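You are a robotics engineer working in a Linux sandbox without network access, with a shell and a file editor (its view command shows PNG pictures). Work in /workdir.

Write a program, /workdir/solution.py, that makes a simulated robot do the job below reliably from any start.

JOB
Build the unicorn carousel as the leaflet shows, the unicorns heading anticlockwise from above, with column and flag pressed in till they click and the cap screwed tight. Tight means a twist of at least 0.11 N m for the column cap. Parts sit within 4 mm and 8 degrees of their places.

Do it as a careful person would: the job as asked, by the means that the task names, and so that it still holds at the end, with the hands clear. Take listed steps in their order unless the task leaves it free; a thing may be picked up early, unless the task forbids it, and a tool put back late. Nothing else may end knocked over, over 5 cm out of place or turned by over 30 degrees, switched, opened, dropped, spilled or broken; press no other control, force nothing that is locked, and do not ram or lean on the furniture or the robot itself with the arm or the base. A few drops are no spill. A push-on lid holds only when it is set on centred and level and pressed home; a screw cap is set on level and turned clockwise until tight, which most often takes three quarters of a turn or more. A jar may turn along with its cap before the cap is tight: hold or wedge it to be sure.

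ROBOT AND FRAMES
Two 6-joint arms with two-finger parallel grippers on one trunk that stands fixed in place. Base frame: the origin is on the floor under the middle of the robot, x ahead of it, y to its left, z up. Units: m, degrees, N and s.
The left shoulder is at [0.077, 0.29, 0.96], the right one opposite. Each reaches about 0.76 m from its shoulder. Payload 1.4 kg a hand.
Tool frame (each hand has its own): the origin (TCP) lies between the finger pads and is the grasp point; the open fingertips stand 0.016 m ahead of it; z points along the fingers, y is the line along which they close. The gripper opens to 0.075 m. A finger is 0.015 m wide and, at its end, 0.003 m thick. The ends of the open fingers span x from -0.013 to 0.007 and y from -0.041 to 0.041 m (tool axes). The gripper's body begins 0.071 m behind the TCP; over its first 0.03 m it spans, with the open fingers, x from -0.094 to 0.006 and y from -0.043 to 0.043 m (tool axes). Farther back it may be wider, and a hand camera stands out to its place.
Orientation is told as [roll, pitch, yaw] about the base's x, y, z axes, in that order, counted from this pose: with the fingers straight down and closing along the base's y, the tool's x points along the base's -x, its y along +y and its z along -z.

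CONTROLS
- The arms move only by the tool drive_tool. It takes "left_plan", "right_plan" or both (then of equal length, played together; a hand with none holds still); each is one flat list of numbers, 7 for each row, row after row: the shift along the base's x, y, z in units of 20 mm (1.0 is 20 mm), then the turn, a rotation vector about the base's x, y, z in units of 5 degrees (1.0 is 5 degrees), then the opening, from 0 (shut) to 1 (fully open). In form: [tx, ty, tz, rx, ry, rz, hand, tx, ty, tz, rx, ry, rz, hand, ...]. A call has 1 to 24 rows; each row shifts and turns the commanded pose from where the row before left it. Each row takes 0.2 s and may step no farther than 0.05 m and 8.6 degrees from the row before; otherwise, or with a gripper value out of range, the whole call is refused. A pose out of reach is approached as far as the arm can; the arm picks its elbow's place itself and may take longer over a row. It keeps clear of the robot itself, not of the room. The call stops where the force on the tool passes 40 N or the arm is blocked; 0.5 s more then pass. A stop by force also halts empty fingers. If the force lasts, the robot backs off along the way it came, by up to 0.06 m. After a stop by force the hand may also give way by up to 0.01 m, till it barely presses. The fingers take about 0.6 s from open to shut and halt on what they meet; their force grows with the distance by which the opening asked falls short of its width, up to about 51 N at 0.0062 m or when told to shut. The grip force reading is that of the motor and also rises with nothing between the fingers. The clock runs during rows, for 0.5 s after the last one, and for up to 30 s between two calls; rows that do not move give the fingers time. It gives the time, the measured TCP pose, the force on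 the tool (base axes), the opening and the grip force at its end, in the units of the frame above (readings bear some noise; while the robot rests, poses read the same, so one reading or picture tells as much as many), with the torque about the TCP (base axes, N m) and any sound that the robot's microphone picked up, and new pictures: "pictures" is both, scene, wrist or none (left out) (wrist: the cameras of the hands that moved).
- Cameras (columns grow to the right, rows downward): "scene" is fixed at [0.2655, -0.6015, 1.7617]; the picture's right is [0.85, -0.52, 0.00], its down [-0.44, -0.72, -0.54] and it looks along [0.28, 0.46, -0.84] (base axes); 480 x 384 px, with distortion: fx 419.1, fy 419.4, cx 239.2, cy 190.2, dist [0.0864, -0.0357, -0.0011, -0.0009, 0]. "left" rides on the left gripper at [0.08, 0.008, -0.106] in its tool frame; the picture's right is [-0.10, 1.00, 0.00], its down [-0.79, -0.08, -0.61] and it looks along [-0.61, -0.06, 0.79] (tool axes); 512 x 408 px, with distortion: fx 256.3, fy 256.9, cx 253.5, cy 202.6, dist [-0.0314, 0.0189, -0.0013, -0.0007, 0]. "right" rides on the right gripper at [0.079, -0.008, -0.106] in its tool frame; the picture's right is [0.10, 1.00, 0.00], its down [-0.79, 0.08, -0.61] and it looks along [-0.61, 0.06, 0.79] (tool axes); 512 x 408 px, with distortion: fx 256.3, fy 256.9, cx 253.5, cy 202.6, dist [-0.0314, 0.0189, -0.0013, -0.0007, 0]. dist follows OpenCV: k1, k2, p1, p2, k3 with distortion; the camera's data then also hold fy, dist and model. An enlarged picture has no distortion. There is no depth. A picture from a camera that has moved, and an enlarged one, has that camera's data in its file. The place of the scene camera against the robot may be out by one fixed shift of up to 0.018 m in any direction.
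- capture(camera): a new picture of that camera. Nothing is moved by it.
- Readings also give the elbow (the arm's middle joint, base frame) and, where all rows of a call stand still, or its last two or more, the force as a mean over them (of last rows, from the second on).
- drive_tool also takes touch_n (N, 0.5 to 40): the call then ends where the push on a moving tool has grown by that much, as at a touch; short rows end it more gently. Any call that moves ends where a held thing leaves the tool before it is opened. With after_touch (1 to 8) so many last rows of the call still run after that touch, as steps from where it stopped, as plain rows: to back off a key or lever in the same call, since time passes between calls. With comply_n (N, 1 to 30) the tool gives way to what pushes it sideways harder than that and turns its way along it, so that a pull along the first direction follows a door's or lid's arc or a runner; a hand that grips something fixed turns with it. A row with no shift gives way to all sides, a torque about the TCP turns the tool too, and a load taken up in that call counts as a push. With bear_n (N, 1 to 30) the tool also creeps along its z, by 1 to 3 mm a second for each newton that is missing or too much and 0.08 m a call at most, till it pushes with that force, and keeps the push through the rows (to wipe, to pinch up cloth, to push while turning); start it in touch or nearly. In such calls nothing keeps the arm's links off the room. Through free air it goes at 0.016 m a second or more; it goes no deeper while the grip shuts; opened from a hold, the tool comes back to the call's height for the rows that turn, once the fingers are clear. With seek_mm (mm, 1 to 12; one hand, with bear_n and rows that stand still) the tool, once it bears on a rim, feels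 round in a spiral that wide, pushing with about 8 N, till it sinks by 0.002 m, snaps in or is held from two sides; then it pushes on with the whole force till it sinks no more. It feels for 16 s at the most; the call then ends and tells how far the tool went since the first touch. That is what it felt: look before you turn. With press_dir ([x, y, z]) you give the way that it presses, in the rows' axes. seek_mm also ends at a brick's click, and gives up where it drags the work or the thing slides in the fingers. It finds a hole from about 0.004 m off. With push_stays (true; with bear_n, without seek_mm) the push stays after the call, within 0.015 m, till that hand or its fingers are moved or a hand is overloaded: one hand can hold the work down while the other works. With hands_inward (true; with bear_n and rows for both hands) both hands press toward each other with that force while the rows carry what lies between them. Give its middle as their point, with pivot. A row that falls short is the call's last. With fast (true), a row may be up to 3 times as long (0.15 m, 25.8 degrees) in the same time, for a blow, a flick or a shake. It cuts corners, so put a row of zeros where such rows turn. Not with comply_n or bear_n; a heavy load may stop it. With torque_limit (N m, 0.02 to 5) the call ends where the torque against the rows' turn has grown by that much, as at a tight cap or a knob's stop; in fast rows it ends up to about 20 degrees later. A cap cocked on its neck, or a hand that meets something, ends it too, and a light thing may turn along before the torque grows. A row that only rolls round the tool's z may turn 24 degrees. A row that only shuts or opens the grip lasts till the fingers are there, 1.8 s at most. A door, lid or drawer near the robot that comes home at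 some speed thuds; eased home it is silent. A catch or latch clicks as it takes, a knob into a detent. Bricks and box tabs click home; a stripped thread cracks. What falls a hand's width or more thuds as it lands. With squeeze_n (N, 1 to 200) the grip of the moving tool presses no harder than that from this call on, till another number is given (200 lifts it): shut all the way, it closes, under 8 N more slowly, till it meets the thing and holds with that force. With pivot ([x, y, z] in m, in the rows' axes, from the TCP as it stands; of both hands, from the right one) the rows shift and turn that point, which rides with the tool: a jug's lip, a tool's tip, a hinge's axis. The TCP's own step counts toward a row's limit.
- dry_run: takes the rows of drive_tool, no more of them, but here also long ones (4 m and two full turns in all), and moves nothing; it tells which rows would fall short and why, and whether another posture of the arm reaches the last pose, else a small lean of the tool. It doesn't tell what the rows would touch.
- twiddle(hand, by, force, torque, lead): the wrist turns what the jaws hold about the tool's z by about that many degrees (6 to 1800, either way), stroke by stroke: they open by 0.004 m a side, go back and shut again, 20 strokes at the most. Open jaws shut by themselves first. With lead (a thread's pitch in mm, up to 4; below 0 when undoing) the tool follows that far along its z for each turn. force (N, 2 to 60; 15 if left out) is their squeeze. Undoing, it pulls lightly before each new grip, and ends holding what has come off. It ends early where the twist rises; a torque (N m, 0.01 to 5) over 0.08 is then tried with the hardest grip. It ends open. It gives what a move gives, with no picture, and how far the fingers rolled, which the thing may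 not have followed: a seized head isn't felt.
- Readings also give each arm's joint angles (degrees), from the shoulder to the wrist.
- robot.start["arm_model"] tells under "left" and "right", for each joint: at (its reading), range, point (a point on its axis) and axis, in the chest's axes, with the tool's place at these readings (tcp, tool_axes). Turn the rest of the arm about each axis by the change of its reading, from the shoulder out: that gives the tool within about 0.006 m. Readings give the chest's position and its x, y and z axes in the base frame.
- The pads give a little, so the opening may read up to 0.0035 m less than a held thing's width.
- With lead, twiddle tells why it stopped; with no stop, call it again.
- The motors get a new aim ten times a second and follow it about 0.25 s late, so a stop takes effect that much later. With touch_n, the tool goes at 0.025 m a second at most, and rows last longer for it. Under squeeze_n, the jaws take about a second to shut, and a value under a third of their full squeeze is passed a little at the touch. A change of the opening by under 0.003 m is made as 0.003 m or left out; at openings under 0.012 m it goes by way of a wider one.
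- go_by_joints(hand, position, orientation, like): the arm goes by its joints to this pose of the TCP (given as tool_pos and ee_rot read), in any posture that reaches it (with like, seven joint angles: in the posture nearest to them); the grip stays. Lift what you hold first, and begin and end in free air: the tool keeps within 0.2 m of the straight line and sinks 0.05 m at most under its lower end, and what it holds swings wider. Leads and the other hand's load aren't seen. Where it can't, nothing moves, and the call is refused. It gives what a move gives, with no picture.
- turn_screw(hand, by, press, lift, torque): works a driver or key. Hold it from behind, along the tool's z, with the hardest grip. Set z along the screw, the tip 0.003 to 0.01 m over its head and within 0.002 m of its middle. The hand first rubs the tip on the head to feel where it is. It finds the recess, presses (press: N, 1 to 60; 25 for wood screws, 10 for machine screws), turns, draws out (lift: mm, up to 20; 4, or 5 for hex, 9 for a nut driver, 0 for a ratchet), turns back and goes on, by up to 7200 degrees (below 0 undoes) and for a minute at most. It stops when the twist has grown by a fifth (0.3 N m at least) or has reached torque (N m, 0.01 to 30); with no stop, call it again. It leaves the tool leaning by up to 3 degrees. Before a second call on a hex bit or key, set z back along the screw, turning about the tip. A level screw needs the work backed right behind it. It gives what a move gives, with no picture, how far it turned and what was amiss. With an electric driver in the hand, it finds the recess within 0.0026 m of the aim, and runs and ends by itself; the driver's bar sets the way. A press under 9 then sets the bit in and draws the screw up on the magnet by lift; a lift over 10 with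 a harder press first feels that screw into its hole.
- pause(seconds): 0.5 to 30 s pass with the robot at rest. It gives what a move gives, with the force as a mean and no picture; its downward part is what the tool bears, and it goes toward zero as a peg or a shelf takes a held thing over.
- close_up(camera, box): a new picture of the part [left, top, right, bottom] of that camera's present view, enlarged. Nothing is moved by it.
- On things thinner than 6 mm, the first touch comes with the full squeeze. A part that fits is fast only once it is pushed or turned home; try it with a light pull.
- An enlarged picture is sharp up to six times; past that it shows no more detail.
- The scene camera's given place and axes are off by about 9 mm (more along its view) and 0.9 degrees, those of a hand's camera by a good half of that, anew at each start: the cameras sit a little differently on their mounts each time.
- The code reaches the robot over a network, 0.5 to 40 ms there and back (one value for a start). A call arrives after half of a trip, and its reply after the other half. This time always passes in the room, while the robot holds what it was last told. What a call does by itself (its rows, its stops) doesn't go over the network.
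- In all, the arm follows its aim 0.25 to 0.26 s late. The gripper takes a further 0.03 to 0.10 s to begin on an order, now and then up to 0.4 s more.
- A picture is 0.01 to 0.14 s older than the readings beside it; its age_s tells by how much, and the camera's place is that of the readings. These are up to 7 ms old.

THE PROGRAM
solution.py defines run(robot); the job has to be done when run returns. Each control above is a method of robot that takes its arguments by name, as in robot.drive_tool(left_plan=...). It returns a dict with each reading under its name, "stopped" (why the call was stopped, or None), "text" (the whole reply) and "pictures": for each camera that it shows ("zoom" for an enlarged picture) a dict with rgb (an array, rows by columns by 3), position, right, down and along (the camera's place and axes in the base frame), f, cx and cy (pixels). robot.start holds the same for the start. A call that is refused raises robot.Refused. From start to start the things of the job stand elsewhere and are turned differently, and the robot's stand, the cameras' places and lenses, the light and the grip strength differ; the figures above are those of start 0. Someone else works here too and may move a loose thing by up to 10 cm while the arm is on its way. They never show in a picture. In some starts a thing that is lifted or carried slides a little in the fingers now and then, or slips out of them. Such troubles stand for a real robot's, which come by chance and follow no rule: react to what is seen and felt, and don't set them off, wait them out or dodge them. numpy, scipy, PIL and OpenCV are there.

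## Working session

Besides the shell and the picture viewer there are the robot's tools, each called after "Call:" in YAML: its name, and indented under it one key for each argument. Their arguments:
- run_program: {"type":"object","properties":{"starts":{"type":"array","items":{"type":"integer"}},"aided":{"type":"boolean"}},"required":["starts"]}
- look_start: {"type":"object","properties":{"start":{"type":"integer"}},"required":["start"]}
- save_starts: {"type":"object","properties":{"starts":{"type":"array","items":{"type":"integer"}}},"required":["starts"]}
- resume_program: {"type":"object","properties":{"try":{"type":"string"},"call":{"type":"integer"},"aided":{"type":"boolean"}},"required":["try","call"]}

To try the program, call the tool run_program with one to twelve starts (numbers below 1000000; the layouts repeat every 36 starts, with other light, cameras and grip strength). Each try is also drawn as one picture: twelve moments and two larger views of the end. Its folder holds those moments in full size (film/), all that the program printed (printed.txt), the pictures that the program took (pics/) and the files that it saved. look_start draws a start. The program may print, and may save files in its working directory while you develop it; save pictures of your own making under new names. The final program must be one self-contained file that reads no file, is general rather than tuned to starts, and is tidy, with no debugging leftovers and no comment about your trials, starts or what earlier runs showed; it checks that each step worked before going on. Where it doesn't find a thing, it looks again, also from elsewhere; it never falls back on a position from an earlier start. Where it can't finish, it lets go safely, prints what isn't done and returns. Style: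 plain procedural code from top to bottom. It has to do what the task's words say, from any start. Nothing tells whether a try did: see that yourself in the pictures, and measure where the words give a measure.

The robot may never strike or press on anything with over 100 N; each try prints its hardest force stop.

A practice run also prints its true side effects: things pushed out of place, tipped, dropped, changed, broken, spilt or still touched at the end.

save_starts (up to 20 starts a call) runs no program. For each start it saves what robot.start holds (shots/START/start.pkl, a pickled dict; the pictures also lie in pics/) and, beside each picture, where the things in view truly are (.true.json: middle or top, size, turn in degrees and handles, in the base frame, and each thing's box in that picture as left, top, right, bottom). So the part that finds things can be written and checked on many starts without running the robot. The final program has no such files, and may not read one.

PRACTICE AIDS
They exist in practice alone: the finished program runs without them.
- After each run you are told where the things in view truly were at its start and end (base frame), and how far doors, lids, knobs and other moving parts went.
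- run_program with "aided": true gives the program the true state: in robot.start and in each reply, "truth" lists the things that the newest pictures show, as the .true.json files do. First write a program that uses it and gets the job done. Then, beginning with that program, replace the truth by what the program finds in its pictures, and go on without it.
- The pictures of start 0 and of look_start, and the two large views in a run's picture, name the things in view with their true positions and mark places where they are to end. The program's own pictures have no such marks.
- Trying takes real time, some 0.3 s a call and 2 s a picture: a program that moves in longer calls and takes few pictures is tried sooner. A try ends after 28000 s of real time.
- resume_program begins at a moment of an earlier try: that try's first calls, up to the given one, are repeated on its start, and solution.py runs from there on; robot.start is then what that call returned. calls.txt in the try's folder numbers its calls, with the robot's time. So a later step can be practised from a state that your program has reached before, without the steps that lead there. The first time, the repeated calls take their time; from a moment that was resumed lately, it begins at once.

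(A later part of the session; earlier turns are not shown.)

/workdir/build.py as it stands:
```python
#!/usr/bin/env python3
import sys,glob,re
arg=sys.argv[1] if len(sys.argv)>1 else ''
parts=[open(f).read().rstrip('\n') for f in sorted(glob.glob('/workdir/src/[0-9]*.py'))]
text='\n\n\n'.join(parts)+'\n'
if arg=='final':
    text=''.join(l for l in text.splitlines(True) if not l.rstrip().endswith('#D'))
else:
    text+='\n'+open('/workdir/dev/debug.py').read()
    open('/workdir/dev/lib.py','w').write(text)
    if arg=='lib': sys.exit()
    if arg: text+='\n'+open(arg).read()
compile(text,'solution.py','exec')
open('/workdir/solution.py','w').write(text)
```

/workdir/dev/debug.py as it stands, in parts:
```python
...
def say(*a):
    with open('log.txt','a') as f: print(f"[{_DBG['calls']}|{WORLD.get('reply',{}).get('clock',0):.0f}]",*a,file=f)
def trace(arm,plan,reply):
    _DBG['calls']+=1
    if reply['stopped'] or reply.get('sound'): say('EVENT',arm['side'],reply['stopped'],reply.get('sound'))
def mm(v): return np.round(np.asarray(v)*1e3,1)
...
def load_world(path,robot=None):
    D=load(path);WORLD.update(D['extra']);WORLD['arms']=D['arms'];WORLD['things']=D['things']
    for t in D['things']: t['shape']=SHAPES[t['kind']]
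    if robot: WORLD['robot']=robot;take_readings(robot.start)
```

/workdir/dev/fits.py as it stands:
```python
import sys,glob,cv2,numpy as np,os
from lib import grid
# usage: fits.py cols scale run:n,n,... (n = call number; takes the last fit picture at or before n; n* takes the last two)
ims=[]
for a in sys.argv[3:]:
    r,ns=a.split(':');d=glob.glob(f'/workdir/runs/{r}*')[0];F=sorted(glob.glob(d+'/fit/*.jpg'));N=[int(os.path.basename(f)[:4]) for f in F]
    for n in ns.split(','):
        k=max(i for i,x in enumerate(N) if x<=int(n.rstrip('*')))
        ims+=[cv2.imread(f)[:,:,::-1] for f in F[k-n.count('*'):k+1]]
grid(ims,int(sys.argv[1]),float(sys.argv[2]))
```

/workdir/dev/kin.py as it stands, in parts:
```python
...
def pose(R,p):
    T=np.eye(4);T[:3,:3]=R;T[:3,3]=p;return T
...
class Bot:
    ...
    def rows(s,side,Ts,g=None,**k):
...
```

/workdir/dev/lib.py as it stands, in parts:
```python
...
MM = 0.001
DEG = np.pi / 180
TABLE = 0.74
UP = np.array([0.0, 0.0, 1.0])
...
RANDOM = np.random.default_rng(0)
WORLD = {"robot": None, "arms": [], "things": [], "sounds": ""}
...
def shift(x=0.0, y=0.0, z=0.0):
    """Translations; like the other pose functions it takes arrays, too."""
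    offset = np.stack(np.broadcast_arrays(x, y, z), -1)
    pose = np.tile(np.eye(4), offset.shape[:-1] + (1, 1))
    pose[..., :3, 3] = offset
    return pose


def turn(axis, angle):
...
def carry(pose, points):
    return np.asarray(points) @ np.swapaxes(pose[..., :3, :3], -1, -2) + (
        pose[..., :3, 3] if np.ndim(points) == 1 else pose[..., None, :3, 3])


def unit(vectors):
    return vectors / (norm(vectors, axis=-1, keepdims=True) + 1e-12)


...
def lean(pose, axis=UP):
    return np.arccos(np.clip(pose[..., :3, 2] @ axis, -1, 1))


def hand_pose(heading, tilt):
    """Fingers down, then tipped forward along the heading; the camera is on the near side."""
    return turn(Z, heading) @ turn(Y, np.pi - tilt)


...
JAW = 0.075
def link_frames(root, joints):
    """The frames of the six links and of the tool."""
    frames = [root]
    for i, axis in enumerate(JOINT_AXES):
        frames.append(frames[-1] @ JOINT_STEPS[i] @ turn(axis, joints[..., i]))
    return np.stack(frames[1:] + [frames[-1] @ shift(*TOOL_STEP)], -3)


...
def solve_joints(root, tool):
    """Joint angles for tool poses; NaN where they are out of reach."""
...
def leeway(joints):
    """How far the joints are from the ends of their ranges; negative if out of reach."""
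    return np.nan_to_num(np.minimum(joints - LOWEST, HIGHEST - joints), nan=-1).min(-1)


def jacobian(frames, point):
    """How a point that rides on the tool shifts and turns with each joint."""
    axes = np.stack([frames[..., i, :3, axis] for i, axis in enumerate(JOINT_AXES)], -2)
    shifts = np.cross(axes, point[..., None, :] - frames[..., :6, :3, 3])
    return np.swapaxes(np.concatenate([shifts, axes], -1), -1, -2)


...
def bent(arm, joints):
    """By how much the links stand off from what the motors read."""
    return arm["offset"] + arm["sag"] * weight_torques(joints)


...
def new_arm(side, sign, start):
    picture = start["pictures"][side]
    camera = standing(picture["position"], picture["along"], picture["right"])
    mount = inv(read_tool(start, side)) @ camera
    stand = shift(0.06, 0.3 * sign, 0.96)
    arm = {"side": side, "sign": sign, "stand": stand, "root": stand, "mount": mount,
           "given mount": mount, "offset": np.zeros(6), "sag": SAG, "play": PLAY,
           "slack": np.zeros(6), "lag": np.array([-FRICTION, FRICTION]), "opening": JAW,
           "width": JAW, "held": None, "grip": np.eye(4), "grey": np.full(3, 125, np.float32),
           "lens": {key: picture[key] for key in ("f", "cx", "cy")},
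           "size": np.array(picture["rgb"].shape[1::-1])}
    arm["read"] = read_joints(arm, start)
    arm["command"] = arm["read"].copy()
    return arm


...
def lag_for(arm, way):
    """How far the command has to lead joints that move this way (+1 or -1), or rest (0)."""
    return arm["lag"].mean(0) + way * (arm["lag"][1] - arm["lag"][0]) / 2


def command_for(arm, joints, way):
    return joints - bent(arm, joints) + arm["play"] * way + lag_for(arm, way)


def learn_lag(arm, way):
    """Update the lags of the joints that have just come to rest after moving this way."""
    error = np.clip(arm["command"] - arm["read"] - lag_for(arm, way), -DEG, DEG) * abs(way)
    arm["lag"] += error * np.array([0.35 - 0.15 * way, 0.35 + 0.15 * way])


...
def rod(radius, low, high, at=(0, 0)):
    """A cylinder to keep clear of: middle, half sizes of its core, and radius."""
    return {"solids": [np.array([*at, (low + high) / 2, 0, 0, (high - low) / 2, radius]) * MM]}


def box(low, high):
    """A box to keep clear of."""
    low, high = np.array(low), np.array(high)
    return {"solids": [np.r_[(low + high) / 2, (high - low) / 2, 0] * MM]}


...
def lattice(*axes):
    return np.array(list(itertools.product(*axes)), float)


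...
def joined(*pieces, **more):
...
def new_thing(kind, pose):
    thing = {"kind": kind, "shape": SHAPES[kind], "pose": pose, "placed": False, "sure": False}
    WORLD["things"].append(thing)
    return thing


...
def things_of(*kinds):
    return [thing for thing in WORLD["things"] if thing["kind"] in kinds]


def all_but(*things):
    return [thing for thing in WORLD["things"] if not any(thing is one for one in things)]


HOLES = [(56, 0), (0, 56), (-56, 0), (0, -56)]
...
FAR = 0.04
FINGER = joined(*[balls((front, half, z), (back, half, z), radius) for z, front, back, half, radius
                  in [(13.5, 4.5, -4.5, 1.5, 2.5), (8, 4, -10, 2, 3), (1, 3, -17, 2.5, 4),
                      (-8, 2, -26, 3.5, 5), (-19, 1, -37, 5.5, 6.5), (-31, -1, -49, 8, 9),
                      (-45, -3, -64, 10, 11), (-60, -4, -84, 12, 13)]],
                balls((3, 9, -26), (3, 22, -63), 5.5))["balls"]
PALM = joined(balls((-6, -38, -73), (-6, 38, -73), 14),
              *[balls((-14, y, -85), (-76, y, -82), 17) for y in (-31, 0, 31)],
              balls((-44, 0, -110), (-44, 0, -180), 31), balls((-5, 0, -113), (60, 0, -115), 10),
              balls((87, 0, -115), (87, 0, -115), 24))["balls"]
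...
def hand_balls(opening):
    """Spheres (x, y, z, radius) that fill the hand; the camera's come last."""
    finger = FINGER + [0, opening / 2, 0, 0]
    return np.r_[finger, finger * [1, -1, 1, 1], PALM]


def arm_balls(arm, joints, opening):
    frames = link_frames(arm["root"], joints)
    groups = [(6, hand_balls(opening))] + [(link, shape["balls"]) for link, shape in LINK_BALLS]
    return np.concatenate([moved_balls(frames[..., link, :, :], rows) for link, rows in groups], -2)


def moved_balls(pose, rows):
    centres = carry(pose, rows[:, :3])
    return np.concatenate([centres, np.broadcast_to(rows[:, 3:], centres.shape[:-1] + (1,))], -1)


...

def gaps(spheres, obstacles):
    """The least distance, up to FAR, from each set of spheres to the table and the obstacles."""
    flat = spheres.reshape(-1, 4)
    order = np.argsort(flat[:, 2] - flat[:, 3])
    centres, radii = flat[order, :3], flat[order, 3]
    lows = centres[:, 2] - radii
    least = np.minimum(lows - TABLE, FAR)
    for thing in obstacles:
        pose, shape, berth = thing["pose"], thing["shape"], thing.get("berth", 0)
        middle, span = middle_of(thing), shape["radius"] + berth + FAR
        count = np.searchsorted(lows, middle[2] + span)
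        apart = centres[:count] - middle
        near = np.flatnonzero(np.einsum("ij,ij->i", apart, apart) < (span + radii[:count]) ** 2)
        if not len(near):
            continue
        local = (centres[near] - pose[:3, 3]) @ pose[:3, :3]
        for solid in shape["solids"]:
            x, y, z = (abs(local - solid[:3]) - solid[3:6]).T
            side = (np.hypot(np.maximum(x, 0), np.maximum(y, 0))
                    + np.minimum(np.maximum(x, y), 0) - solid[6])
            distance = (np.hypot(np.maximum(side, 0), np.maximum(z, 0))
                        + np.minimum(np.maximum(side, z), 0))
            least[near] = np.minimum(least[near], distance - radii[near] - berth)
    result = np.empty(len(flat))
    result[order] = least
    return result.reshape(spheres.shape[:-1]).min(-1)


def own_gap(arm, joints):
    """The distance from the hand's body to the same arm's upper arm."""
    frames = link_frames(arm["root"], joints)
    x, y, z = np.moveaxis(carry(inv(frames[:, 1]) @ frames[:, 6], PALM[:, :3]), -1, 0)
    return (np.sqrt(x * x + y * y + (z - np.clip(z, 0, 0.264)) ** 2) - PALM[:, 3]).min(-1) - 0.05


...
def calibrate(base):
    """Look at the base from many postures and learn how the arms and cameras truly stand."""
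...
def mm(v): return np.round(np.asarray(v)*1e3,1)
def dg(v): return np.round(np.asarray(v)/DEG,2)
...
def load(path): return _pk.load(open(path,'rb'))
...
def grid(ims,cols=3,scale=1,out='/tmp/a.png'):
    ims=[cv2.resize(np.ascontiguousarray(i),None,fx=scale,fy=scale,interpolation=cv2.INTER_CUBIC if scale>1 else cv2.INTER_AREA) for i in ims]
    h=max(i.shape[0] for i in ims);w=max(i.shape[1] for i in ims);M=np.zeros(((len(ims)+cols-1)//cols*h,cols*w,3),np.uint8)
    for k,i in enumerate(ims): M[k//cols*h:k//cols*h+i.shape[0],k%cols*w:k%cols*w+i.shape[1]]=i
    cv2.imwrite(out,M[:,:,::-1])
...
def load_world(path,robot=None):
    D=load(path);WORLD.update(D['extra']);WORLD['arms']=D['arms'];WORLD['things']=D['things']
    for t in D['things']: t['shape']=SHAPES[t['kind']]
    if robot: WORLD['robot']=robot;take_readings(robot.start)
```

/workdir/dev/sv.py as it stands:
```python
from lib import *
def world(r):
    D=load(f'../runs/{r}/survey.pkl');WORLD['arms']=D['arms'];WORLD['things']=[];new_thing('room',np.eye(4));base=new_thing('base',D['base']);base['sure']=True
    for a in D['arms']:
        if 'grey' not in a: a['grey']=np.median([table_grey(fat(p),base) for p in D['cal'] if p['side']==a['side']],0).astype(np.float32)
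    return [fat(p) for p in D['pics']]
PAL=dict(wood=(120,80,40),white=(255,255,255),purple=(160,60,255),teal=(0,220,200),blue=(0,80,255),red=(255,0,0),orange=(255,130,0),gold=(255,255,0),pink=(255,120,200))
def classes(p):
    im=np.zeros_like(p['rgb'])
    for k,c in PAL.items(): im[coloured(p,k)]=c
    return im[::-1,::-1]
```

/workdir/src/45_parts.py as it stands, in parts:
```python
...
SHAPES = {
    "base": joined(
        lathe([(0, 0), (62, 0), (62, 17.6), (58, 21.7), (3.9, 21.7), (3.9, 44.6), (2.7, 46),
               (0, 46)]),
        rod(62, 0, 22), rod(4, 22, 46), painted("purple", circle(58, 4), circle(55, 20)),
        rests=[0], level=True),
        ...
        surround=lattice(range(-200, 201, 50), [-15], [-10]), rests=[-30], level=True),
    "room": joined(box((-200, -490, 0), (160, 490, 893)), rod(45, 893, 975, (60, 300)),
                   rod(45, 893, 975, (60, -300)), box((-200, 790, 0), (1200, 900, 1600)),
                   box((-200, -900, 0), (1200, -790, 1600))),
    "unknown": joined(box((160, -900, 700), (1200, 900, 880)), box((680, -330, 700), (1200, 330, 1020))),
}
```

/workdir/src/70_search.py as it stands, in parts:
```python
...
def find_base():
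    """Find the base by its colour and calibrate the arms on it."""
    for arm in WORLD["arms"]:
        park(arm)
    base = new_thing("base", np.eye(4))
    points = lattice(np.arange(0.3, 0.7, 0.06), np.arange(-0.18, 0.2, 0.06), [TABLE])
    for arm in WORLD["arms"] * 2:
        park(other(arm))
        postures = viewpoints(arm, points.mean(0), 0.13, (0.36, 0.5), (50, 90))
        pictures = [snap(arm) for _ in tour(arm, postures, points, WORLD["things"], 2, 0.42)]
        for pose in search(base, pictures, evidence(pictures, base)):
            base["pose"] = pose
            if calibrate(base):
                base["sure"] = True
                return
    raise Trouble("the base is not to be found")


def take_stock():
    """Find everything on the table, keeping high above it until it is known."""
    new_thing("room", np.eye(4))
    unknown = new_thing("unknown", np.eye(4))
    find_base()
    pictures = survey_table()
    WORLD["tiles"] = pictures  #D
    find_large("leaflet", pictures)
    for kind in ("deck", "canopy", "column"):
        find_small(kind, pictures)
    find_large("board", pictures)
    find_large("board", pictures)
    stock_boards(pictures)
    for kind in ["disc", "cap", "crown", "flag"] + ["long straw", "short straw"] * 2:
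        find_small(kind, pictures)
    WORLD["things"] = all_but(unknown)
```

View /tmp/a.png

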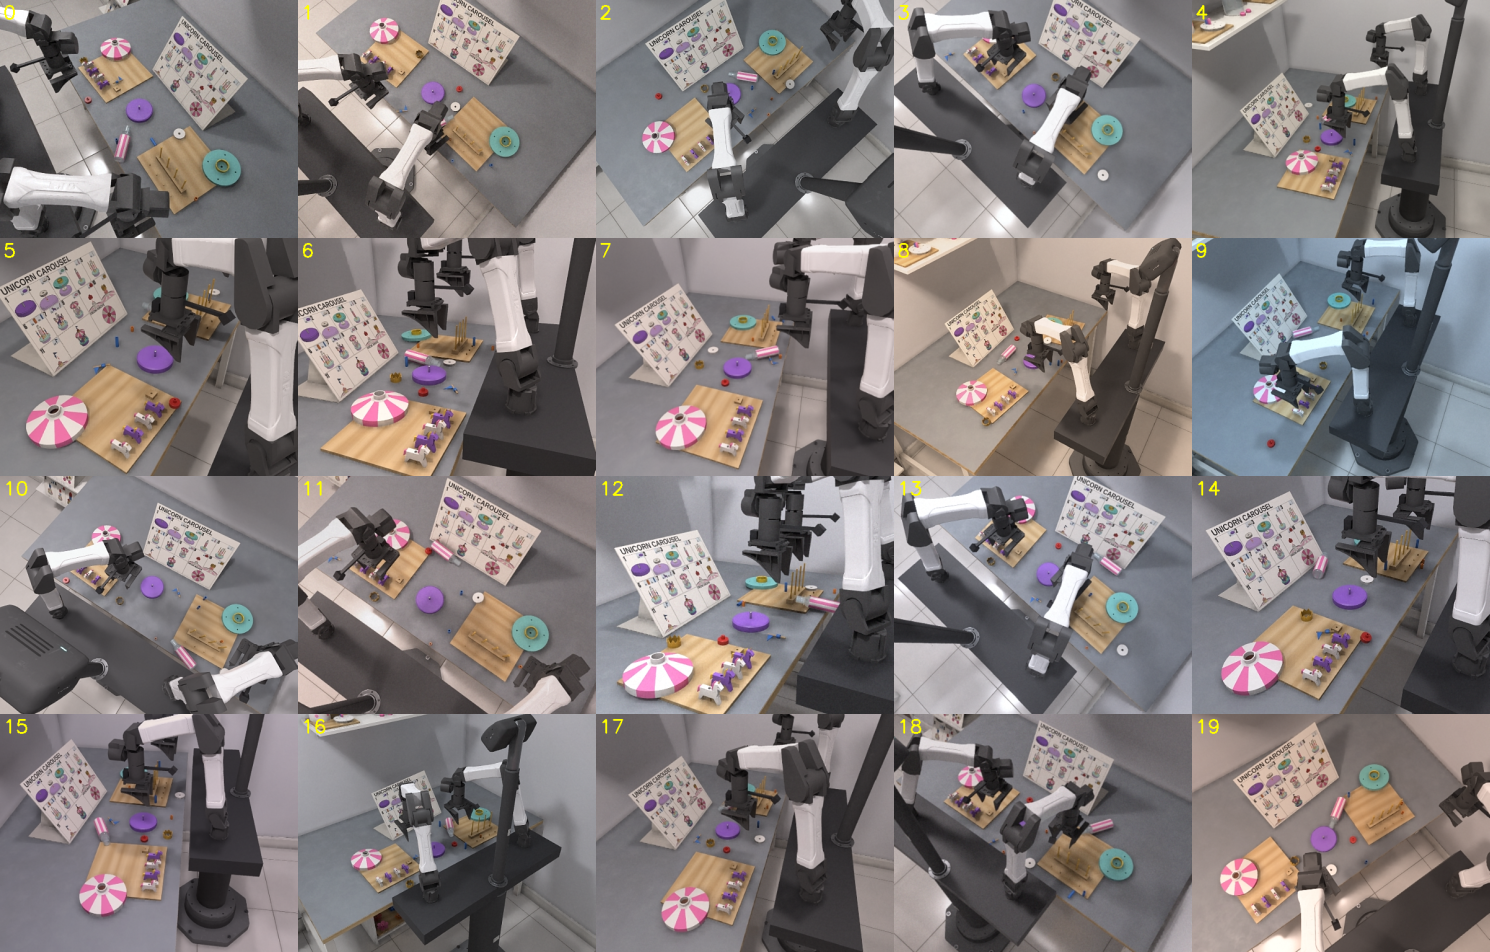

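```bash
cd /workdir; cat > dev/o1.py <<'E'
from lib import *
import json
ims=[]
for s in [0,1,2,4,7,8,9,14,15,16,18,19]:
    S=load(f'../shots/{s}/start.pkl');p=S['pictures']['scene'];J=json.load(open(f'../shots/{s}/pics/000_scene.json'))
    xs,ys=np.meshgrid(np.arange(1.3,-.1,-.004),np.arange(.3,-1.1,-.004),indexing='ij')
    P=np.stack([xs,ys,xs*0+.74],-1).reshape(-1,3)-p['position'];L=P@np.c_[p['right'],p['down'],p['along']]
    uv,_=cv2.projectPoints(L,np.zeros(3),np.zeros(3),np.array([[p['f'],0,p['cx']],[0,p['f'],p['cy']],[0,0,1.]]),np.array(J.get('dist',[0]*5),float))
    uv=uv.reshape(xs.shape+(2,)).astype(np.float32);uv[(np.hypot(L[:,0],L[:,1])/L[:,2]>.9).reshape(xs.shape)]=-9
    im=cv2.remap(p['rgb'],uv[...,0],uv[...,1],cv2.INTER_LINEAR)
    im=np.clip((im.astype(float)-100)*2+110,0,255).astype(np.uint8)
    T=json.load(open(f'../shots/{s}/pics/000_scene.true.json'))['things'];b=[t for t in T if t['name']=='carousel base'][0]['centre']
    for y in (-.6,-.7,-.8,-.9): im[::6,int((.3-y)/.004)]=(255,255,0)
    im[::3,int((.3-b[1]+.76)/.004)]=(255,0,0)
    cv2.putText(im,str(s),(5,30),0,1,(255,255,0),2);ims.append(im)
grid(ims,4,1)
E
./py o1.py
```

```text
(no output)
```

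View /tmp/a.png

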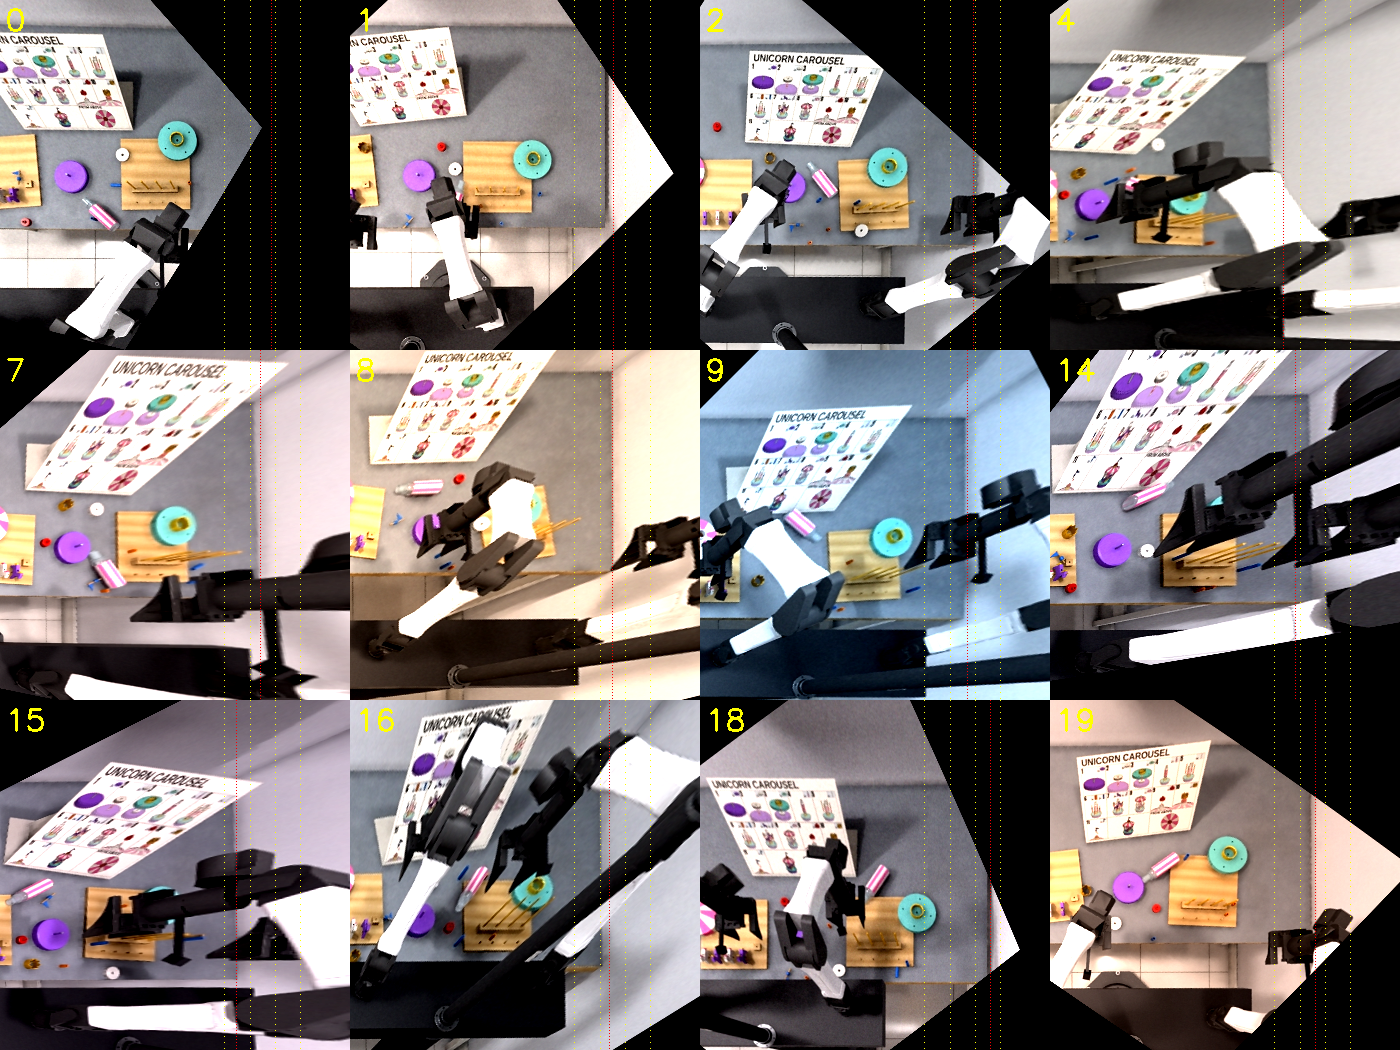

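```bash
cd /workdir; python3 - <<'E'
def sub(path,a,b):
    s=open(path).read(); assert s.count(a)==1,(path,a,s.count(a)); open(path,'w').write(s.replace(a,b))
sub('src/45_parts.py','''    "room": joined(box((-200, -490, 0), (160, 490, 893)), rod(45, 893, 975, (60, 300)),
                   rod(45, 893, 975, (60, -300)), box((-200, 790, 0), (1200, 900, 1600)),
                   box((-200, -900, 0), (1200, -790, 1600))),
''','''    "stand": joined(box((-200, -490, 0), (160, 490, 893)), rod(45, 893, 975, (60, 300)),
                    rod(45, 893, 975, (60, -300))),
    "walls": joined(box((-800, -900, -700), (700, -710, 900)), box((-800, 850, -700), (700, 950, 900)),
                    box((240, -900, 420), (700, 900, 900))),
''')
sub('src/70_search.py','''            base["pose"] = pose
            if calibrate(base):''','''            base["pose"] = pose
            things_of("walls")[0]["pose"] = shift(*pose[:2, 3], TABLE)
            if calibrate(base):''')
sub('src/70_search.py','''    new_thing("room", np.eye(4))
''','''    new_thing("stand", np.eye(4))
    new_thing("walls", shift(0.45, 0.1, TABLE))
''')
sub('dev/sv.py',"new_thing('room',np.eye(4));","new_thing('stand',np.eye(4));new_thing('walls',shift(*D['base'][:2,3],TABLE));")
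sub('dev/debug.py',"    for t in D['things']: t['shape']=SHAPES[t['kind']]","""    if things_of('room'):
        things_of('room')[0]['kind']='stand';new_thing('walls',shift(*things_of('base')[0]['pose'][:2,3],TABLE))
    for t in D['things']: t['shape']=SHAPES[t['kind']]""")
sub('dev/debug.py',"say('EVENT',arm['side'],reply['stopped'],reply.get('sound'))","say('EVENT',arm['side'],[l for l in reply['text'].splitlines() if not l.startswith(('left_','right_','chest','clock','stops so')) and 'allow a turn' not in l])")
sub('dev/debug.py',"if reply['stopped'] or reply.get('sound'):","if [l for l in reply['text'].splitlines() if not l.startswith(('left_','right_','chest','clock','stops so')) and 'allow a turn' not in l]:")
E
./build.py lib; ./py fits.py 4 0.75 019_start0:107*,113*,103* 019_start3:106*,119*,150*
```

```text
(no output)
```

View /tmp/a.png

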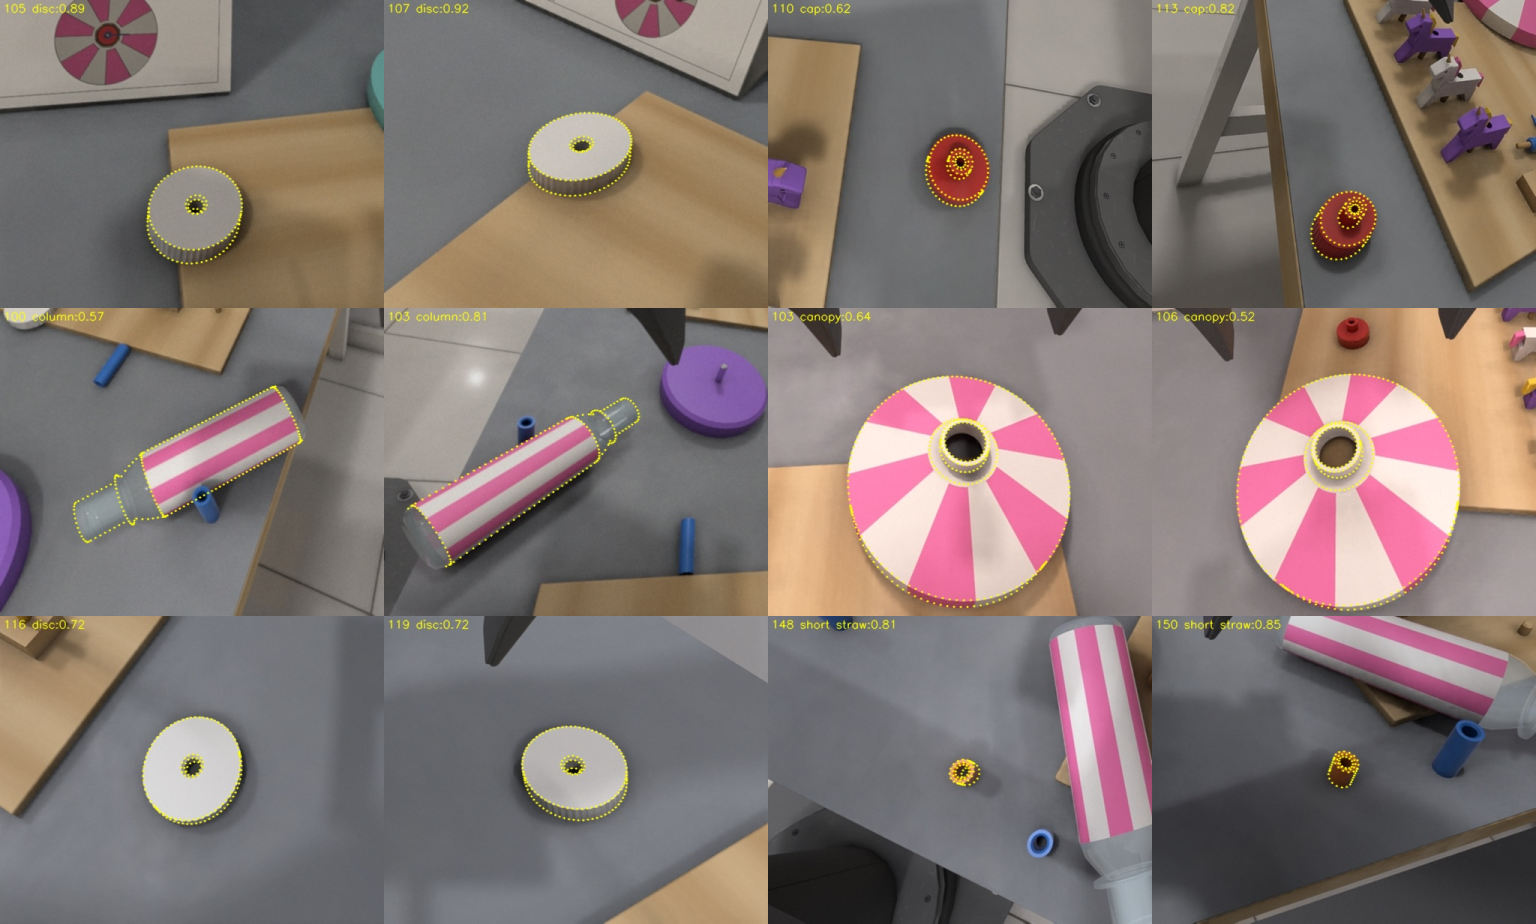

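```bash
cd /workdir
python3 - <<'E'
def sub(path,a,b):
    s=open(path).read(); assert s.count(a)==1,(path,a,s.count(a)); open(path,'w').write(s.replace(a,b))
sub('src/50_room.py','def gaps(spheres, obstacles):','def gaps(spheres, obstacles, floor=TABLE):')
sub('src/50_room.py','least = np.minimum(lows - TABLE, FAR)','least = np.minimum(lows - floor, FAR)')
sub('src/30_motion.py','''def command_for(arm, joints, way):
    return joints - bent(arm, joints) + arm["play"] * way + lag_for(arm, way)
''','''def command_for(arm, joints, way):
    return joints - bent(arm, joints) + arm["play"] * way + lag_for(arm, way)


def torques_for(arm, joints, point, wrench):
    """The joint torques that put a force and a moment on a point of the tool."""
    frames = link_frames(arm["root"], joints)
    return np.asarray(wrench) @ jacobian(frames, carry(frames[..., 6, :, :], point))
''')
E
cat >> src/45_parts.py <<'E'

# How each part is held: its width, the stretch of its axis that the pads may take, the squeeze
# in N and, unless it is round, the directions from which the hand may come.
HOLDS = {"disc": (49.4, 0, 10, 20), "deck": (51, 16, 31, 40), "column": (44.2, 45, 105, 30),
         "pole": (6, 35, 122, 15), "short straw": (11.8, 0, 19.4, 10), "long straw": (11.8, 0, 40, 10),
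         "purple unicorn": (11.7, 14, 32, 10, (0, 180)), "white unicorn": (11.7, 14, 32, 10, (0, 180)),
         "canopy": (32.6, 46, 56, 35), "cap": (32.2, 0, 12, 15), "crown": (39.1, 0, 15, 12),
         "flag": (12, 18, 28, 30)}

# How each part goes on its carrier: the heights in the carrier's frame at which it is seated, at
# which it meets the carrier and above which it is clear of it; the height of the place on the
# part that meets it; and how exactly that has to be aimed.
POLE_DEPTH = 12
FITS = {"disc": (21.7, 46, 46, 0, 0.6), "deck": (31.7, 46, 46, 0, 0.6),
        "column": (15, 31, 31, 0, 0.7), "pole": (15 - POLE_DEPTH, 15, 15, 0, 0.35),
        "short straw": (POLE_DEPTH, 124, 124, 0, 0.6), "long straw": (POLE_DEPTH, 124, 124, 0, 0.6),
        "purple unicorn": (POLE_DEPTH + 5.9, 110.5, 124, 13.5, 0.4),
        "white unicorn": (POLE_DEPTH + 26.5, 110.5, 124, 13.5, 0.4),
        "canopy": (86, 115, 159, 44, 0.5), "cap": (148, 159, 159, 0, 0.4),
        "crown": (131.6, 171, 171, 0, 0.5), "flag": (10, 22.8, 22.8, 0, 0.6)}
E
cat > src/75_plans.py <<'E'
# ------------------------------------------------------------------------------ planning grasps

LIFT = 0.045


def grasps(kind, count):
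    """Random poses of the hand in a part's frame, and a cost for how little of it the pads hold."""
    _, low, high, _, *sides = HOLDS[kind]
    around = RANDOM.choice(sides[0], count) if sides else RANDOM.uniform(0, 360, count)
    poses = (shift(z=RANDOM.uniform(low, high, count) * MM)
             @ hand_pose(around * DEG, RANDOM.uniform(-100, 100, count) * DEG)
             @ shift(RANDOM.uniform(-3, 8, count) * MM, 0, RANDOM.uniform(-13, 4, count) * MM))
    axis = lattice([0], [0], np.linspace(low, high, 25)) * MM
    x, _, z = np.moveaxis(carry(inv(poses), axis) / MM, -1, 0)
    held = ((x < 6) & (z < 15) & (z > -12) & (x > z - 19) & (x > -16)).mean(1) * (high - low)
    return poses, 3 * np.maximum(1 - held / min(high - low, 16), 0) ** 2 + 9 * (held < 4)


def strain(joints):
    """A cost for postures near the ends of the joints' ranges, summed up over the last but one axis."""
    spare = leeway(joints).min(-1)
    return np.where(spare > 0, np.exp(-spare / (6 * DEG)), np.inf)


def crowding(arm, joints, opening, obstacles):
    """A cost for coming near things; the fingertips may come very near to what things lie on."""
    spheres = arm_balls(arm, joints, np.asarray(opening))
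    spheres[..., 2 * len(FINGER):, 3] += 5 * MM
    flat = [thing for thing in obstacles if thing["kind"].endswith("board")]
    others = [thing for thing in obstacles if not thing["kind"].endswith("board")]
    below, beside = gaps(spheres, flat), gaps(spheres, others, 0)
    cost = np.exp(-below / MM) + 2 * np.exp(-beside / (2.5 * MM))
    return np.where((below > 0) & (beside > 0) & (own_gap(arm, joints) > 0.01), cost, np.inf)


def cheapest(costs, count):
    order = np.argsort(costs)[:count]
    return order[np.isfinite(costs[order])]


def upward(arm, tools, heights):
    """The postures for each tool pose, raised by each of the heights."""
    return solve_joints(arm["root"], shift(z=np.asarray(heights)) @ tools[:, None])


def way_out(arm, tool, opening, obstacles):
    """The tool pose to which the open hand best draws back from a grasp, or None."""
    share = np.array([0, 0.35, 0.65, 1])[:, None]
    steps = unit(share * UP - (1 - share) * tool[:3, 2])[:, None] * np.arange(9)[:, None] * 0.008
    poses = shift(*np.moveaxis(steps, -1, 0)) @ tool
    joints = solve_joints(arm["root"], poses)
    free = gaps(arm_balls(arm, np.nan_to_num(joints), opening), obstacles)
    good = np.cumprod((leeway(joints) > -2 * DEG) & (free > np.minimum(free[:, :1], 2 * MM) - MM), 1)
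    scores = np.where(good, np.minimum(free, 0.016) - 0.0002 * abs(np.arange(9) - 5), -1)
    scores += 0.5 * np.minimum(free[:, 1:4], 6 * MM).mean(1, keepdims=True)
    best = np.unravel_index(scores.argmax(), scores.shape)
    return poses[best] if good[best] and free[best] > 6 * MM else None


def ways_to_take(arm, thing):
    """Grasps by which this arm can lift a part: poses in its frame, openings and costs."""
    width = HOLDS[thing["kind"]][0] * MM
    poses, costs = grasps(thing["kind"], 12000)
    tools = thing["pose"] @ poses
    costs += 4 * tools[:, 2, 1] ** 2 + strain(upward(arm, tools, (0, LIFT)))
    tips = carry(tools, [(7 * MM, 0, 0.016), (-4 * MM, 0, 0.016), (0.087, 0, -0.115)])[..., 2]
    costs[(tips < TABLE + np.array([0, 0, 0.028])).any(1)] = np.inf
    keep = cheapest(costs + RANDOM.uniform(0, 1.5, len(costs)), 1200)
    shut = gaps(moved_balls(tools[keep], hand_balls(width + 8 * MM)), [thing], 0)
    keep, shut = keep[shut > 0.5 * MM], shut[shut > 0.5 * MM]
    spare = RANDOM.choice([3 * MM, 5 * MM, 8 * MM, 8 * MM], len(keep))
    openings = np.minimum(width + 2 * spare, JAW)
    costs = costs[keep] + np.exp(-shut / MM) + 1.5 * np.exp(-spare / (3 * MM))
    joints = upward(arm, tools[keep], (0, 0.02, LIFT))
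    for level in range(3):
        good = np.isfinite(costs)
        costs[good] += crowding(arm, joints[good, level], openings[good], all_but(thing)) / (1 + level)
    best = cheapest(costs, 500)
    return poses[keep[best]], openings[best], costs[best]


def ways_to_put(arm, thing, holds, costs, targets, rise, obstacles):
    """Of these grasps and target poses, the pairs that let a part be set down from above.

    Gives the grasps' and the targets' numbers and the costs, the best first.
    """
    count = 12000
    pairs = np.unique(RANDOM.integers(0, [len(holds), len(targets)], (count, 2)), axis=0)
    tools = targets[pairs[:, 1]] @ holds[pairs[:, 0]]
    costs = costs[pairs[:, 0]] + 2 * strain(upward(arm, tools, (0, rise)))
    keep = cheapest(costs + RANDOM.uniform(0, 1, len(costs)), 900)
    opening = HOLDS[thing["kind"]][0] * MM + 6 * MM
    heights = np.linspace(0, rise, int(rise / 0.025) + 2)
    joints = upward(arm, tools[keep], heights)
    costs, worst = costs[keep], np.zeros(len(keep))
    for level in range(len(heights)):
        good = cheapest(costs + worst, 900 if level == 0 else 150)
        cost = np.full(len(keep), np.inf)
        cost[good] = crowding(arm, joints[good, level], opening, obstacles)
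        worst = np.maximum(worst, cost)
    best = cheapest(costs + worst, 20)
    return pairs[keep[best], 0], pairs[keep[best], 1], (costs + worst)[best]


def seat_poses(job):
    """The poses in which a part may end up: a unicorn has one heading, the others any."""
    yaws = [0.0] if "unicorn" in job["kind"] else np.arange(0, 360, 3.0)
    return job["carrier"]["pose"] @ job["seat"] @ turn(Z, np.array(yaws) * DEG)


def headroom(kind):
    """How far above its seat a part is brought first."""
    seated, _, clear, _, _ = FITS[kind]
    return (clear - seated + 14) * MM


def plan_transfer(thing, targets, rise, arms=None):
    """The best way to take a part and to set it down on one of the targets, or None."""
    plans = []
    for arm in arms or WORLD["arms"]:
        holds, openings, costs = ways_to_take(arm, thing)
        if not len(holds):
            continue
        for i, j, cost in zip(*ways_to_put(arm, thing, holds, costs, targets, rise, all_but(thing))):
            if way_out(arm, thing["pose"] @ holds[i], openings[i], WORLD["things"]) is not None:
                plans.append({"arm": arm, "thing": thing, "hold": holds[i], "opening": openings[i],
                              "target": targets[j], "cost": cost})
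                break
    return min(plans, key=lambda plan: plan["cost"], default=None)
E
python3 - <<'E'
def sub(path,a,b):
    s=open(path).read(); assert s.count(a)==1,(path,a,s.count(a)); open(path,'w').write(s.replace(a,b))
sub('/workdir/src/50_room.py','''    finger = FINGER + [0, opening / 2, 0, 0]
    return np.r_[finger, finger * [1, -1, 1, 1], PALM]
''','''    sides = np.repeat([1, -1, 0], [len(FINGER), len(FINGER), len(PALM)])[:, None] * [0, 0.5, 0, 0]
    return np.r_[FINGER, FINGER * [1, -1, 1, 1], PALM] + np.multiply.outer(opening, sides)
''')
sub('/workdir/src/50_room.py','''    centres = carry(pose, rows[:, :3])
    return np.concatenate([centres, np.broadcast_to(rows[:, 3:], centres.shape[:-1] + (1,))], -1)
''','''    centres = carry(pose, rows[..., :3])
    return np.concatenate([centres, np.broadcast_to(rows[..., 3:], centres.shape[:-1] + (1,))], -1)
''')
E
./build.py lib; cat > dev/o2.py <<'E'
from lib import *
import time,sys
def desc(pl):
    if pl is None: return None
    a=pl['arm'];h=pl['hold'];z=h[:3,2];x=h[:3,0]
    al=np.arctan2(-x[2],-z[2])/DEG
    g=inv(h)
    return f"{a['side']} c{pl['cost']:.2f} alpha {al:.0f} tcp z {h[2,3]/MM:.1f} open {pl['opening']/MM:.0f} pick {dg(solve_joints(a['root'],pl['thing']['pose']@h)).round()} put {dg(solve_joints(a['root'],pl['target']@h)).round()}"
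def sim(r,yaw=0):
    load_world(f'../runs/{r}/world.pkl');base=things_of('base')[0];print(r,mm(base['pose'][:3,3]))
    def go(kind,carrier,xy=(0,0),yaw=0):
        job=dict(kind=kind,carrier=carrier,seat=shift(xy[0]*MM,xy[1]*MM,FITS[kind][0]*MM)@turn(Z,yaw));t=time.time()
        th=[x for x in things_of(kind) if not x['placed']][0]
        pl=plan_transfer(th,seat_poses(job),headroom(kind));print(' ',kind,f'{time.time()-t:.1f}s lean {lean(th["pose"])/DEG:.0f}',desc(pl))
        th.update(pose=carrier['pose']@job['seat'],placed=True);return th
    go('disc',base);deck=go('deck',base,yaw=yaw);col=go('column',deck)
    P=[go('pole',deck,h,np.pi/2*(k+1)) for k,h in enumerate(HOLES)]
    for k,p in enumerate(P): go(['short straw','long straw'][k%2],p)
    for k,p in enumerate(P): go(['purple unicorn','white unicorn'][k%2],p)
    go('canopy',col);cap=go('cap',col);go('crown',col);go('flag',cap)
if __name__=='__main__':
    for r in sys.argv[1:]: sim(r)
E
./py o2.py 019_start5 019_start0 019_start3
```

```text
019_start5 [477.4 -11.6 740. ]
  disc 0.4s lean 1 right c1.36 alpha 35 tcp z 19.9 open 65 pick [-37.  45.  98.  14. -27. -47.] put [ 31.  45.  94.   8. -11. -15.]
  deck 0.3s lean 0 right c0.47 alpha 53 tcp z 32.1 open 67 pick [-21.  60.  73.  18. -45. -50.] put [ 41.  39. 109. -13.  27.  25.]
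  column 0.1s lean 91 None
  pole 0.6s lean 0 right c0.18 alpha 49 tcp z 119.9 open 22 pick [-31.  22. 112.  27. -45. -63.] put [ 22.  44.  74.  27. -36. -38.]
  pole 0.7s lean 0 right c0.18 alpha 47 tcp z 117.1 open 22 pick [-24.  23. 111.  32. -45. -69.] put [46. 40. 80. 25. 31. 36.]
  pole 0.8s lean 0 right c0.17 alpha 36 tcp z 118.7 open 22 pick [ -8.  11. 124.  13. -16. -22.] put [ 32.  27.  95.  30. -24. -35.]
  pole 1.0s lean 0 right c0.16 alpha 49 tcp z 118.0 open 22 pick [ -7.  10. 132.   1. -34. -35.] put [ 33.  20. 112.   1.  17.  17.]
  short straw 0.7s lean 1 right c2.96 alpha -36 tcp z 18.2 open 18 pick [ 42.  44. 117.  16.  36. -96.] put [ 17.  69.  53.  51. -36. 105.]
  long straw 0.4s lean 0 left c0.57 alpha 49 tcp z 30.8 open 28 pick [-27.  66.  61.   6.  16.  13.] put [-25.  32. 113.  -6.  29.  29.]
  short straw 0.3s lean 1 right c1.88 alpha 44 tcp z 21.2 open 28 pick [  9.  71.  50.  29. -35. -45.] put [ 46.  33. 111.   3.  29.  37.]
  long straw 0.6s lean 0 right c0.51 alpha 46 tcp z 36.8 open 28 pick [-33.  36. 111.  16. -43. -65.] put [ 21.  33. 110.  -0. -28. -29.]
  purple unicorn 1.2s lean 0 None
  white unicorn 0.8s lean 0 None
  purple unicorn 0.8s lean 0 None
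  white unicorn 0.7s lean 0 None
  canopy 0.3s lean 4 left c0.91 alpha 52 tcp z 63.3 open 49 pick [  3.  36. 110. -13.  -7. -10.] put [-38.  20. 104.   5.   2.   1.]
  cap 1.1s lean 1 right c0.54 alpha 46 tcp z 15.5 open 48 pick [ 56.  43. 108. -17.  -3.  -1.] put [32. 23. 94. 18. -6. -4.]
  crown 0.4s lean 0 right c1.07 alpha 41 tcp z 19.1 open 55 pick [ 10.  57.  77.  35. -40. -71.] put [33. 27. 89. 25. -1.  1.]
  flag 0.1s lean 101 None
019_start0 [586.4 -30.9 740. ]
  disc 0.3s lean 0 right c1.42 alpha 51 tcp z 17.0 open 65 pick [16. 69. 53. 26. 41. 46.] put [ 32.  52.  89. -10.  13.  12.]
  deck 0.2s lean 0 right c0.80 alpha 50 tcp z 31.5 open 67 pick [-11.  72.  50.   9.   2.   1.] put [31. 48. 90. -7. 10.  9.]
  column 0.7s lean 91 right c0.89 alpha 90 tcp z 100.9 open 60 pick [ 33.  53.  77.  47.  15. -16.] put [ 43.  52.  98. -58.  58.   2.]
  pole 0.7s lean 0 right c0.19 alpha 68 tcp z 114.3 open 22 pick [ -8.  26. 131. -43.  22.   9.] put [ 15.  59.  58.  11. -53. -31.]
  pole 0.8s lean 0 right c0.17 alpha 65 tcp z 94.2 open 22 pick [-22.  30. 123. -28. -43. -26.] put [44. 52. 74.  2. 46. 30.]
  pole 0.8s lean 0 right c0.16 alpha 60 tcp z 115.2 open 22 pick [-15.  26. 118. -11. -42. -32.] put [ 35.  27. 111. -17.  12.   8.]
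  pole 1.2s lean 0 right c0.16 alpha 72 tcp z 102.2 open 22 pick [-11.  30. 131. -45. -44. -18.] put [ 25.  34. 116. -42.   7.   3.]
  short straw 0.5s lean 1 None
  long straw 0.5s lean 87 right c1.46 alpha 63 tcp z 20.7 open 28 pick [  0.  73.  47.  67. -24.  92.] put [ 42.  56.  81. -11.  39.  25.]
  short straw 0.9s lean 0 right c1.14 alpha -35 tcp z 21.5 open 28 pick [  9.  40. 122.  21.  35. -86.] put [  45.   63.   60.   51.   34. -102.]
  long straw 1.0s lean 0 right c0.52 alpha 48 tcp z 34.5 open 28 pick [ 42.  35. 116.  15.  46.  70.] put [ 21.  43.  93.  -3. -11. -10.]
  purple unicorn 0.8s lean 0 None
  white unicorn 0.9s lean 0 None
  purple unicorn 0.9s lean 0 None
  white unicorn 0.8s lean 0 None
  canopy 0.2s lean 5 left c1.10 alpha 59 tcp z 62.5 open 49 pick [18. 73. 44. 27. 52. 41.] put [-32.  41.  79.   2.   1.  -0.]
  cap 0.5s lean 0 right c0.91 alpha 40 tcp z 17.3 open 48 pick [55. 54. 84.  3.  7. 10.] put [28. 47. 51. 42. -0.  0.]
  crown 0.6s lean 16 left c1.20 alpha 49 tcp z 17.7 open 55 pick [  2.  55.  76.  55. -33. -97.] put [-32.  49.  58.  26.  -1.  -1.]
  flag 0.1s lean 97 None
019_start3 [365.9 -35.1 740. ]
  disc 0.5s lean 1 right c1.34 alpha 0 tcp z 19.5 open 65 pick [-47.  42. 101.  38.   1.  20.] put [35. 43. 93. 45. -0. 81.]
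  deck 0.4s lean 0 right c0.31 alpha 16 tcp z 34.3 open 67 pick [-16.  45.  88.  36.  11.  42.] put [ 40.  35. 101.  30.   1.   5.]
  column 0.8s lean 91 None
  pole 0.8s lean 0 right c0.20 alpha 56 tcp z 110.3 open 22 pick [-47.   8. 135.  30. -55. -81.] put [ 23.  25. 109.  12. -47. -47.]
  pole 1.1s lean 0 right c0.18 alpha 41 tcp z 121.3 open 22 pick [-31.  -0. 135.  35. -39. -73.] put [54. 25. 98. 33. 32. 50.]
  pole 1.1s lean 0 right c0.19 alpha 22 tcp z 119.0 open 22 pick [ -9.  -0. 132.  37. -18. -55.] put [ 44.  15. 108.  37. -10. -23.]
  pole 1.3s lean 0 left c0.16 alpha 52 tcp z 117.7 open 22 pick [-62.  52.  69.  10.  21.  16.] put [-66.  34.  89.  30. -45. -55.]
  short straw 1.0s lean 0 right c1.01 alpha -26 tcp z 22.8 open 28 pick [ 23.  41. 117.  46. -12.  26.] put [ 21.  45.  93.  39. -27. 100.]
  long straw 1.1s lean 0 right c0.89 alpha 48 tcp z 38.1 open 28 pick [ 33.  21. 144.  -8. -42. -55.] put [58. 39. 95. 35. 46. 74.]
  short straw 0.9s lean 0 left c1.12 alpha 47 tcp z 21.0 open 28 pick [-65.  56.  82.  -5.   5.   4.] put [-59.  21. 135. -21. -13. -14.]
  long straw 1.1s lean 0 right c0.60 alpha -34 tcp z 38.8 open 28 pick [-11.  31. 139.  35. -26.  45.] put [ 13.  34. 112.  35. -35.  89.]
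  purple unicorn 1.0s lean 0 None
  white unicorn 0.7s lean 0 None
  purple unicorn 0.6s lean 0 None
  white unicorn 0.6s lean 0 None
  canopy 0.3s lean 6 left c1.07 alpha 56 tcp z 61.2 open 49 pick [ 26.  40. 104.  26.  58.  71.] put [-60.  11. 116.   7. -34. -29.]
  cap 0.6s lean 1 left c0.55 alpha 47 tcp z 15.4 open 48 pick [-24.  41. 107.  20. -44. -72.] put [-55.  12. 107.  20. -21. -23.]
  crown 0.6s lean 0 right c0.97 alpha 18 tcp z 20.9 open 55 pick [ 28.  66.  54.  46. -11. -35.] put [40. 25. 84. 54. -2. -3.]
  flag 0.1s lean 97 None
```

```bash
cd /workdir; cat > dev/o1.py <<'E'
from lib import *
L=load('../runs/008_start0/log.pkl');print(type(L),len(L))
e=L[0];print(e.keys() if hasattr(e,'keys') else [type(x) for x in e])
E
./py o1.py; cat dev/show.py; ./py show.py ../runs/008_start0/log.pkl "[10,11,12,13,14,15,16,17]" 4 0.75
```

```text
<class 'list'> 20
dict_keys(['position', 'right', 'down', 'along', 'f', 'cx', 'cy', 'age_s', 'rgb', 'tag', 'cam', 'reading'])
import sys,pickle,numpy as np,cv2
def grid(ims,out,cols=3,scale=1,rot=False,labels=None):
    ims=[cv2.resize(np.ascontiguousarray(i[::-1,::-1] if rot else i),None,fx=scale,fy=scale,interpolation=cv2.INTER_CUBIC if scale>1 else cv2.INTER_AREA) for i in ims]
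    h=max(i.shape[0] for i in ims);w=max(i.shape[1] for i in ims);rows=(len(ims)+cols-1)//cols
    M=np.zeros((rows*h,cols*w,3),np.uint8)
    for k,i in enumerate(ims):
        if labels: cv2.putText(i,str(labels[k]),(4,16),0,.55,(255,255,0),1,cv2.LINE_AA)
        M[k//cols*h:k//cols*h+i.shape[0],k%cols*w:k%cols*w+i.shape[1]]=i
    cv2.imwrite(out,M[:,:,::-1])
if __name__=='__main__':
    L=pickle.load(open(sys.argv[1],'rb'));idx=eval(sys.argv[2])
    grid([L[i]['rgb'] for i in idx],'/tmp/a.png',int(sys.argv[3]),float(sys.argv[4]),rot=len(sys.argv)>5,labels=[f"{i} {L[i]['tag']}" for i in idx])
```

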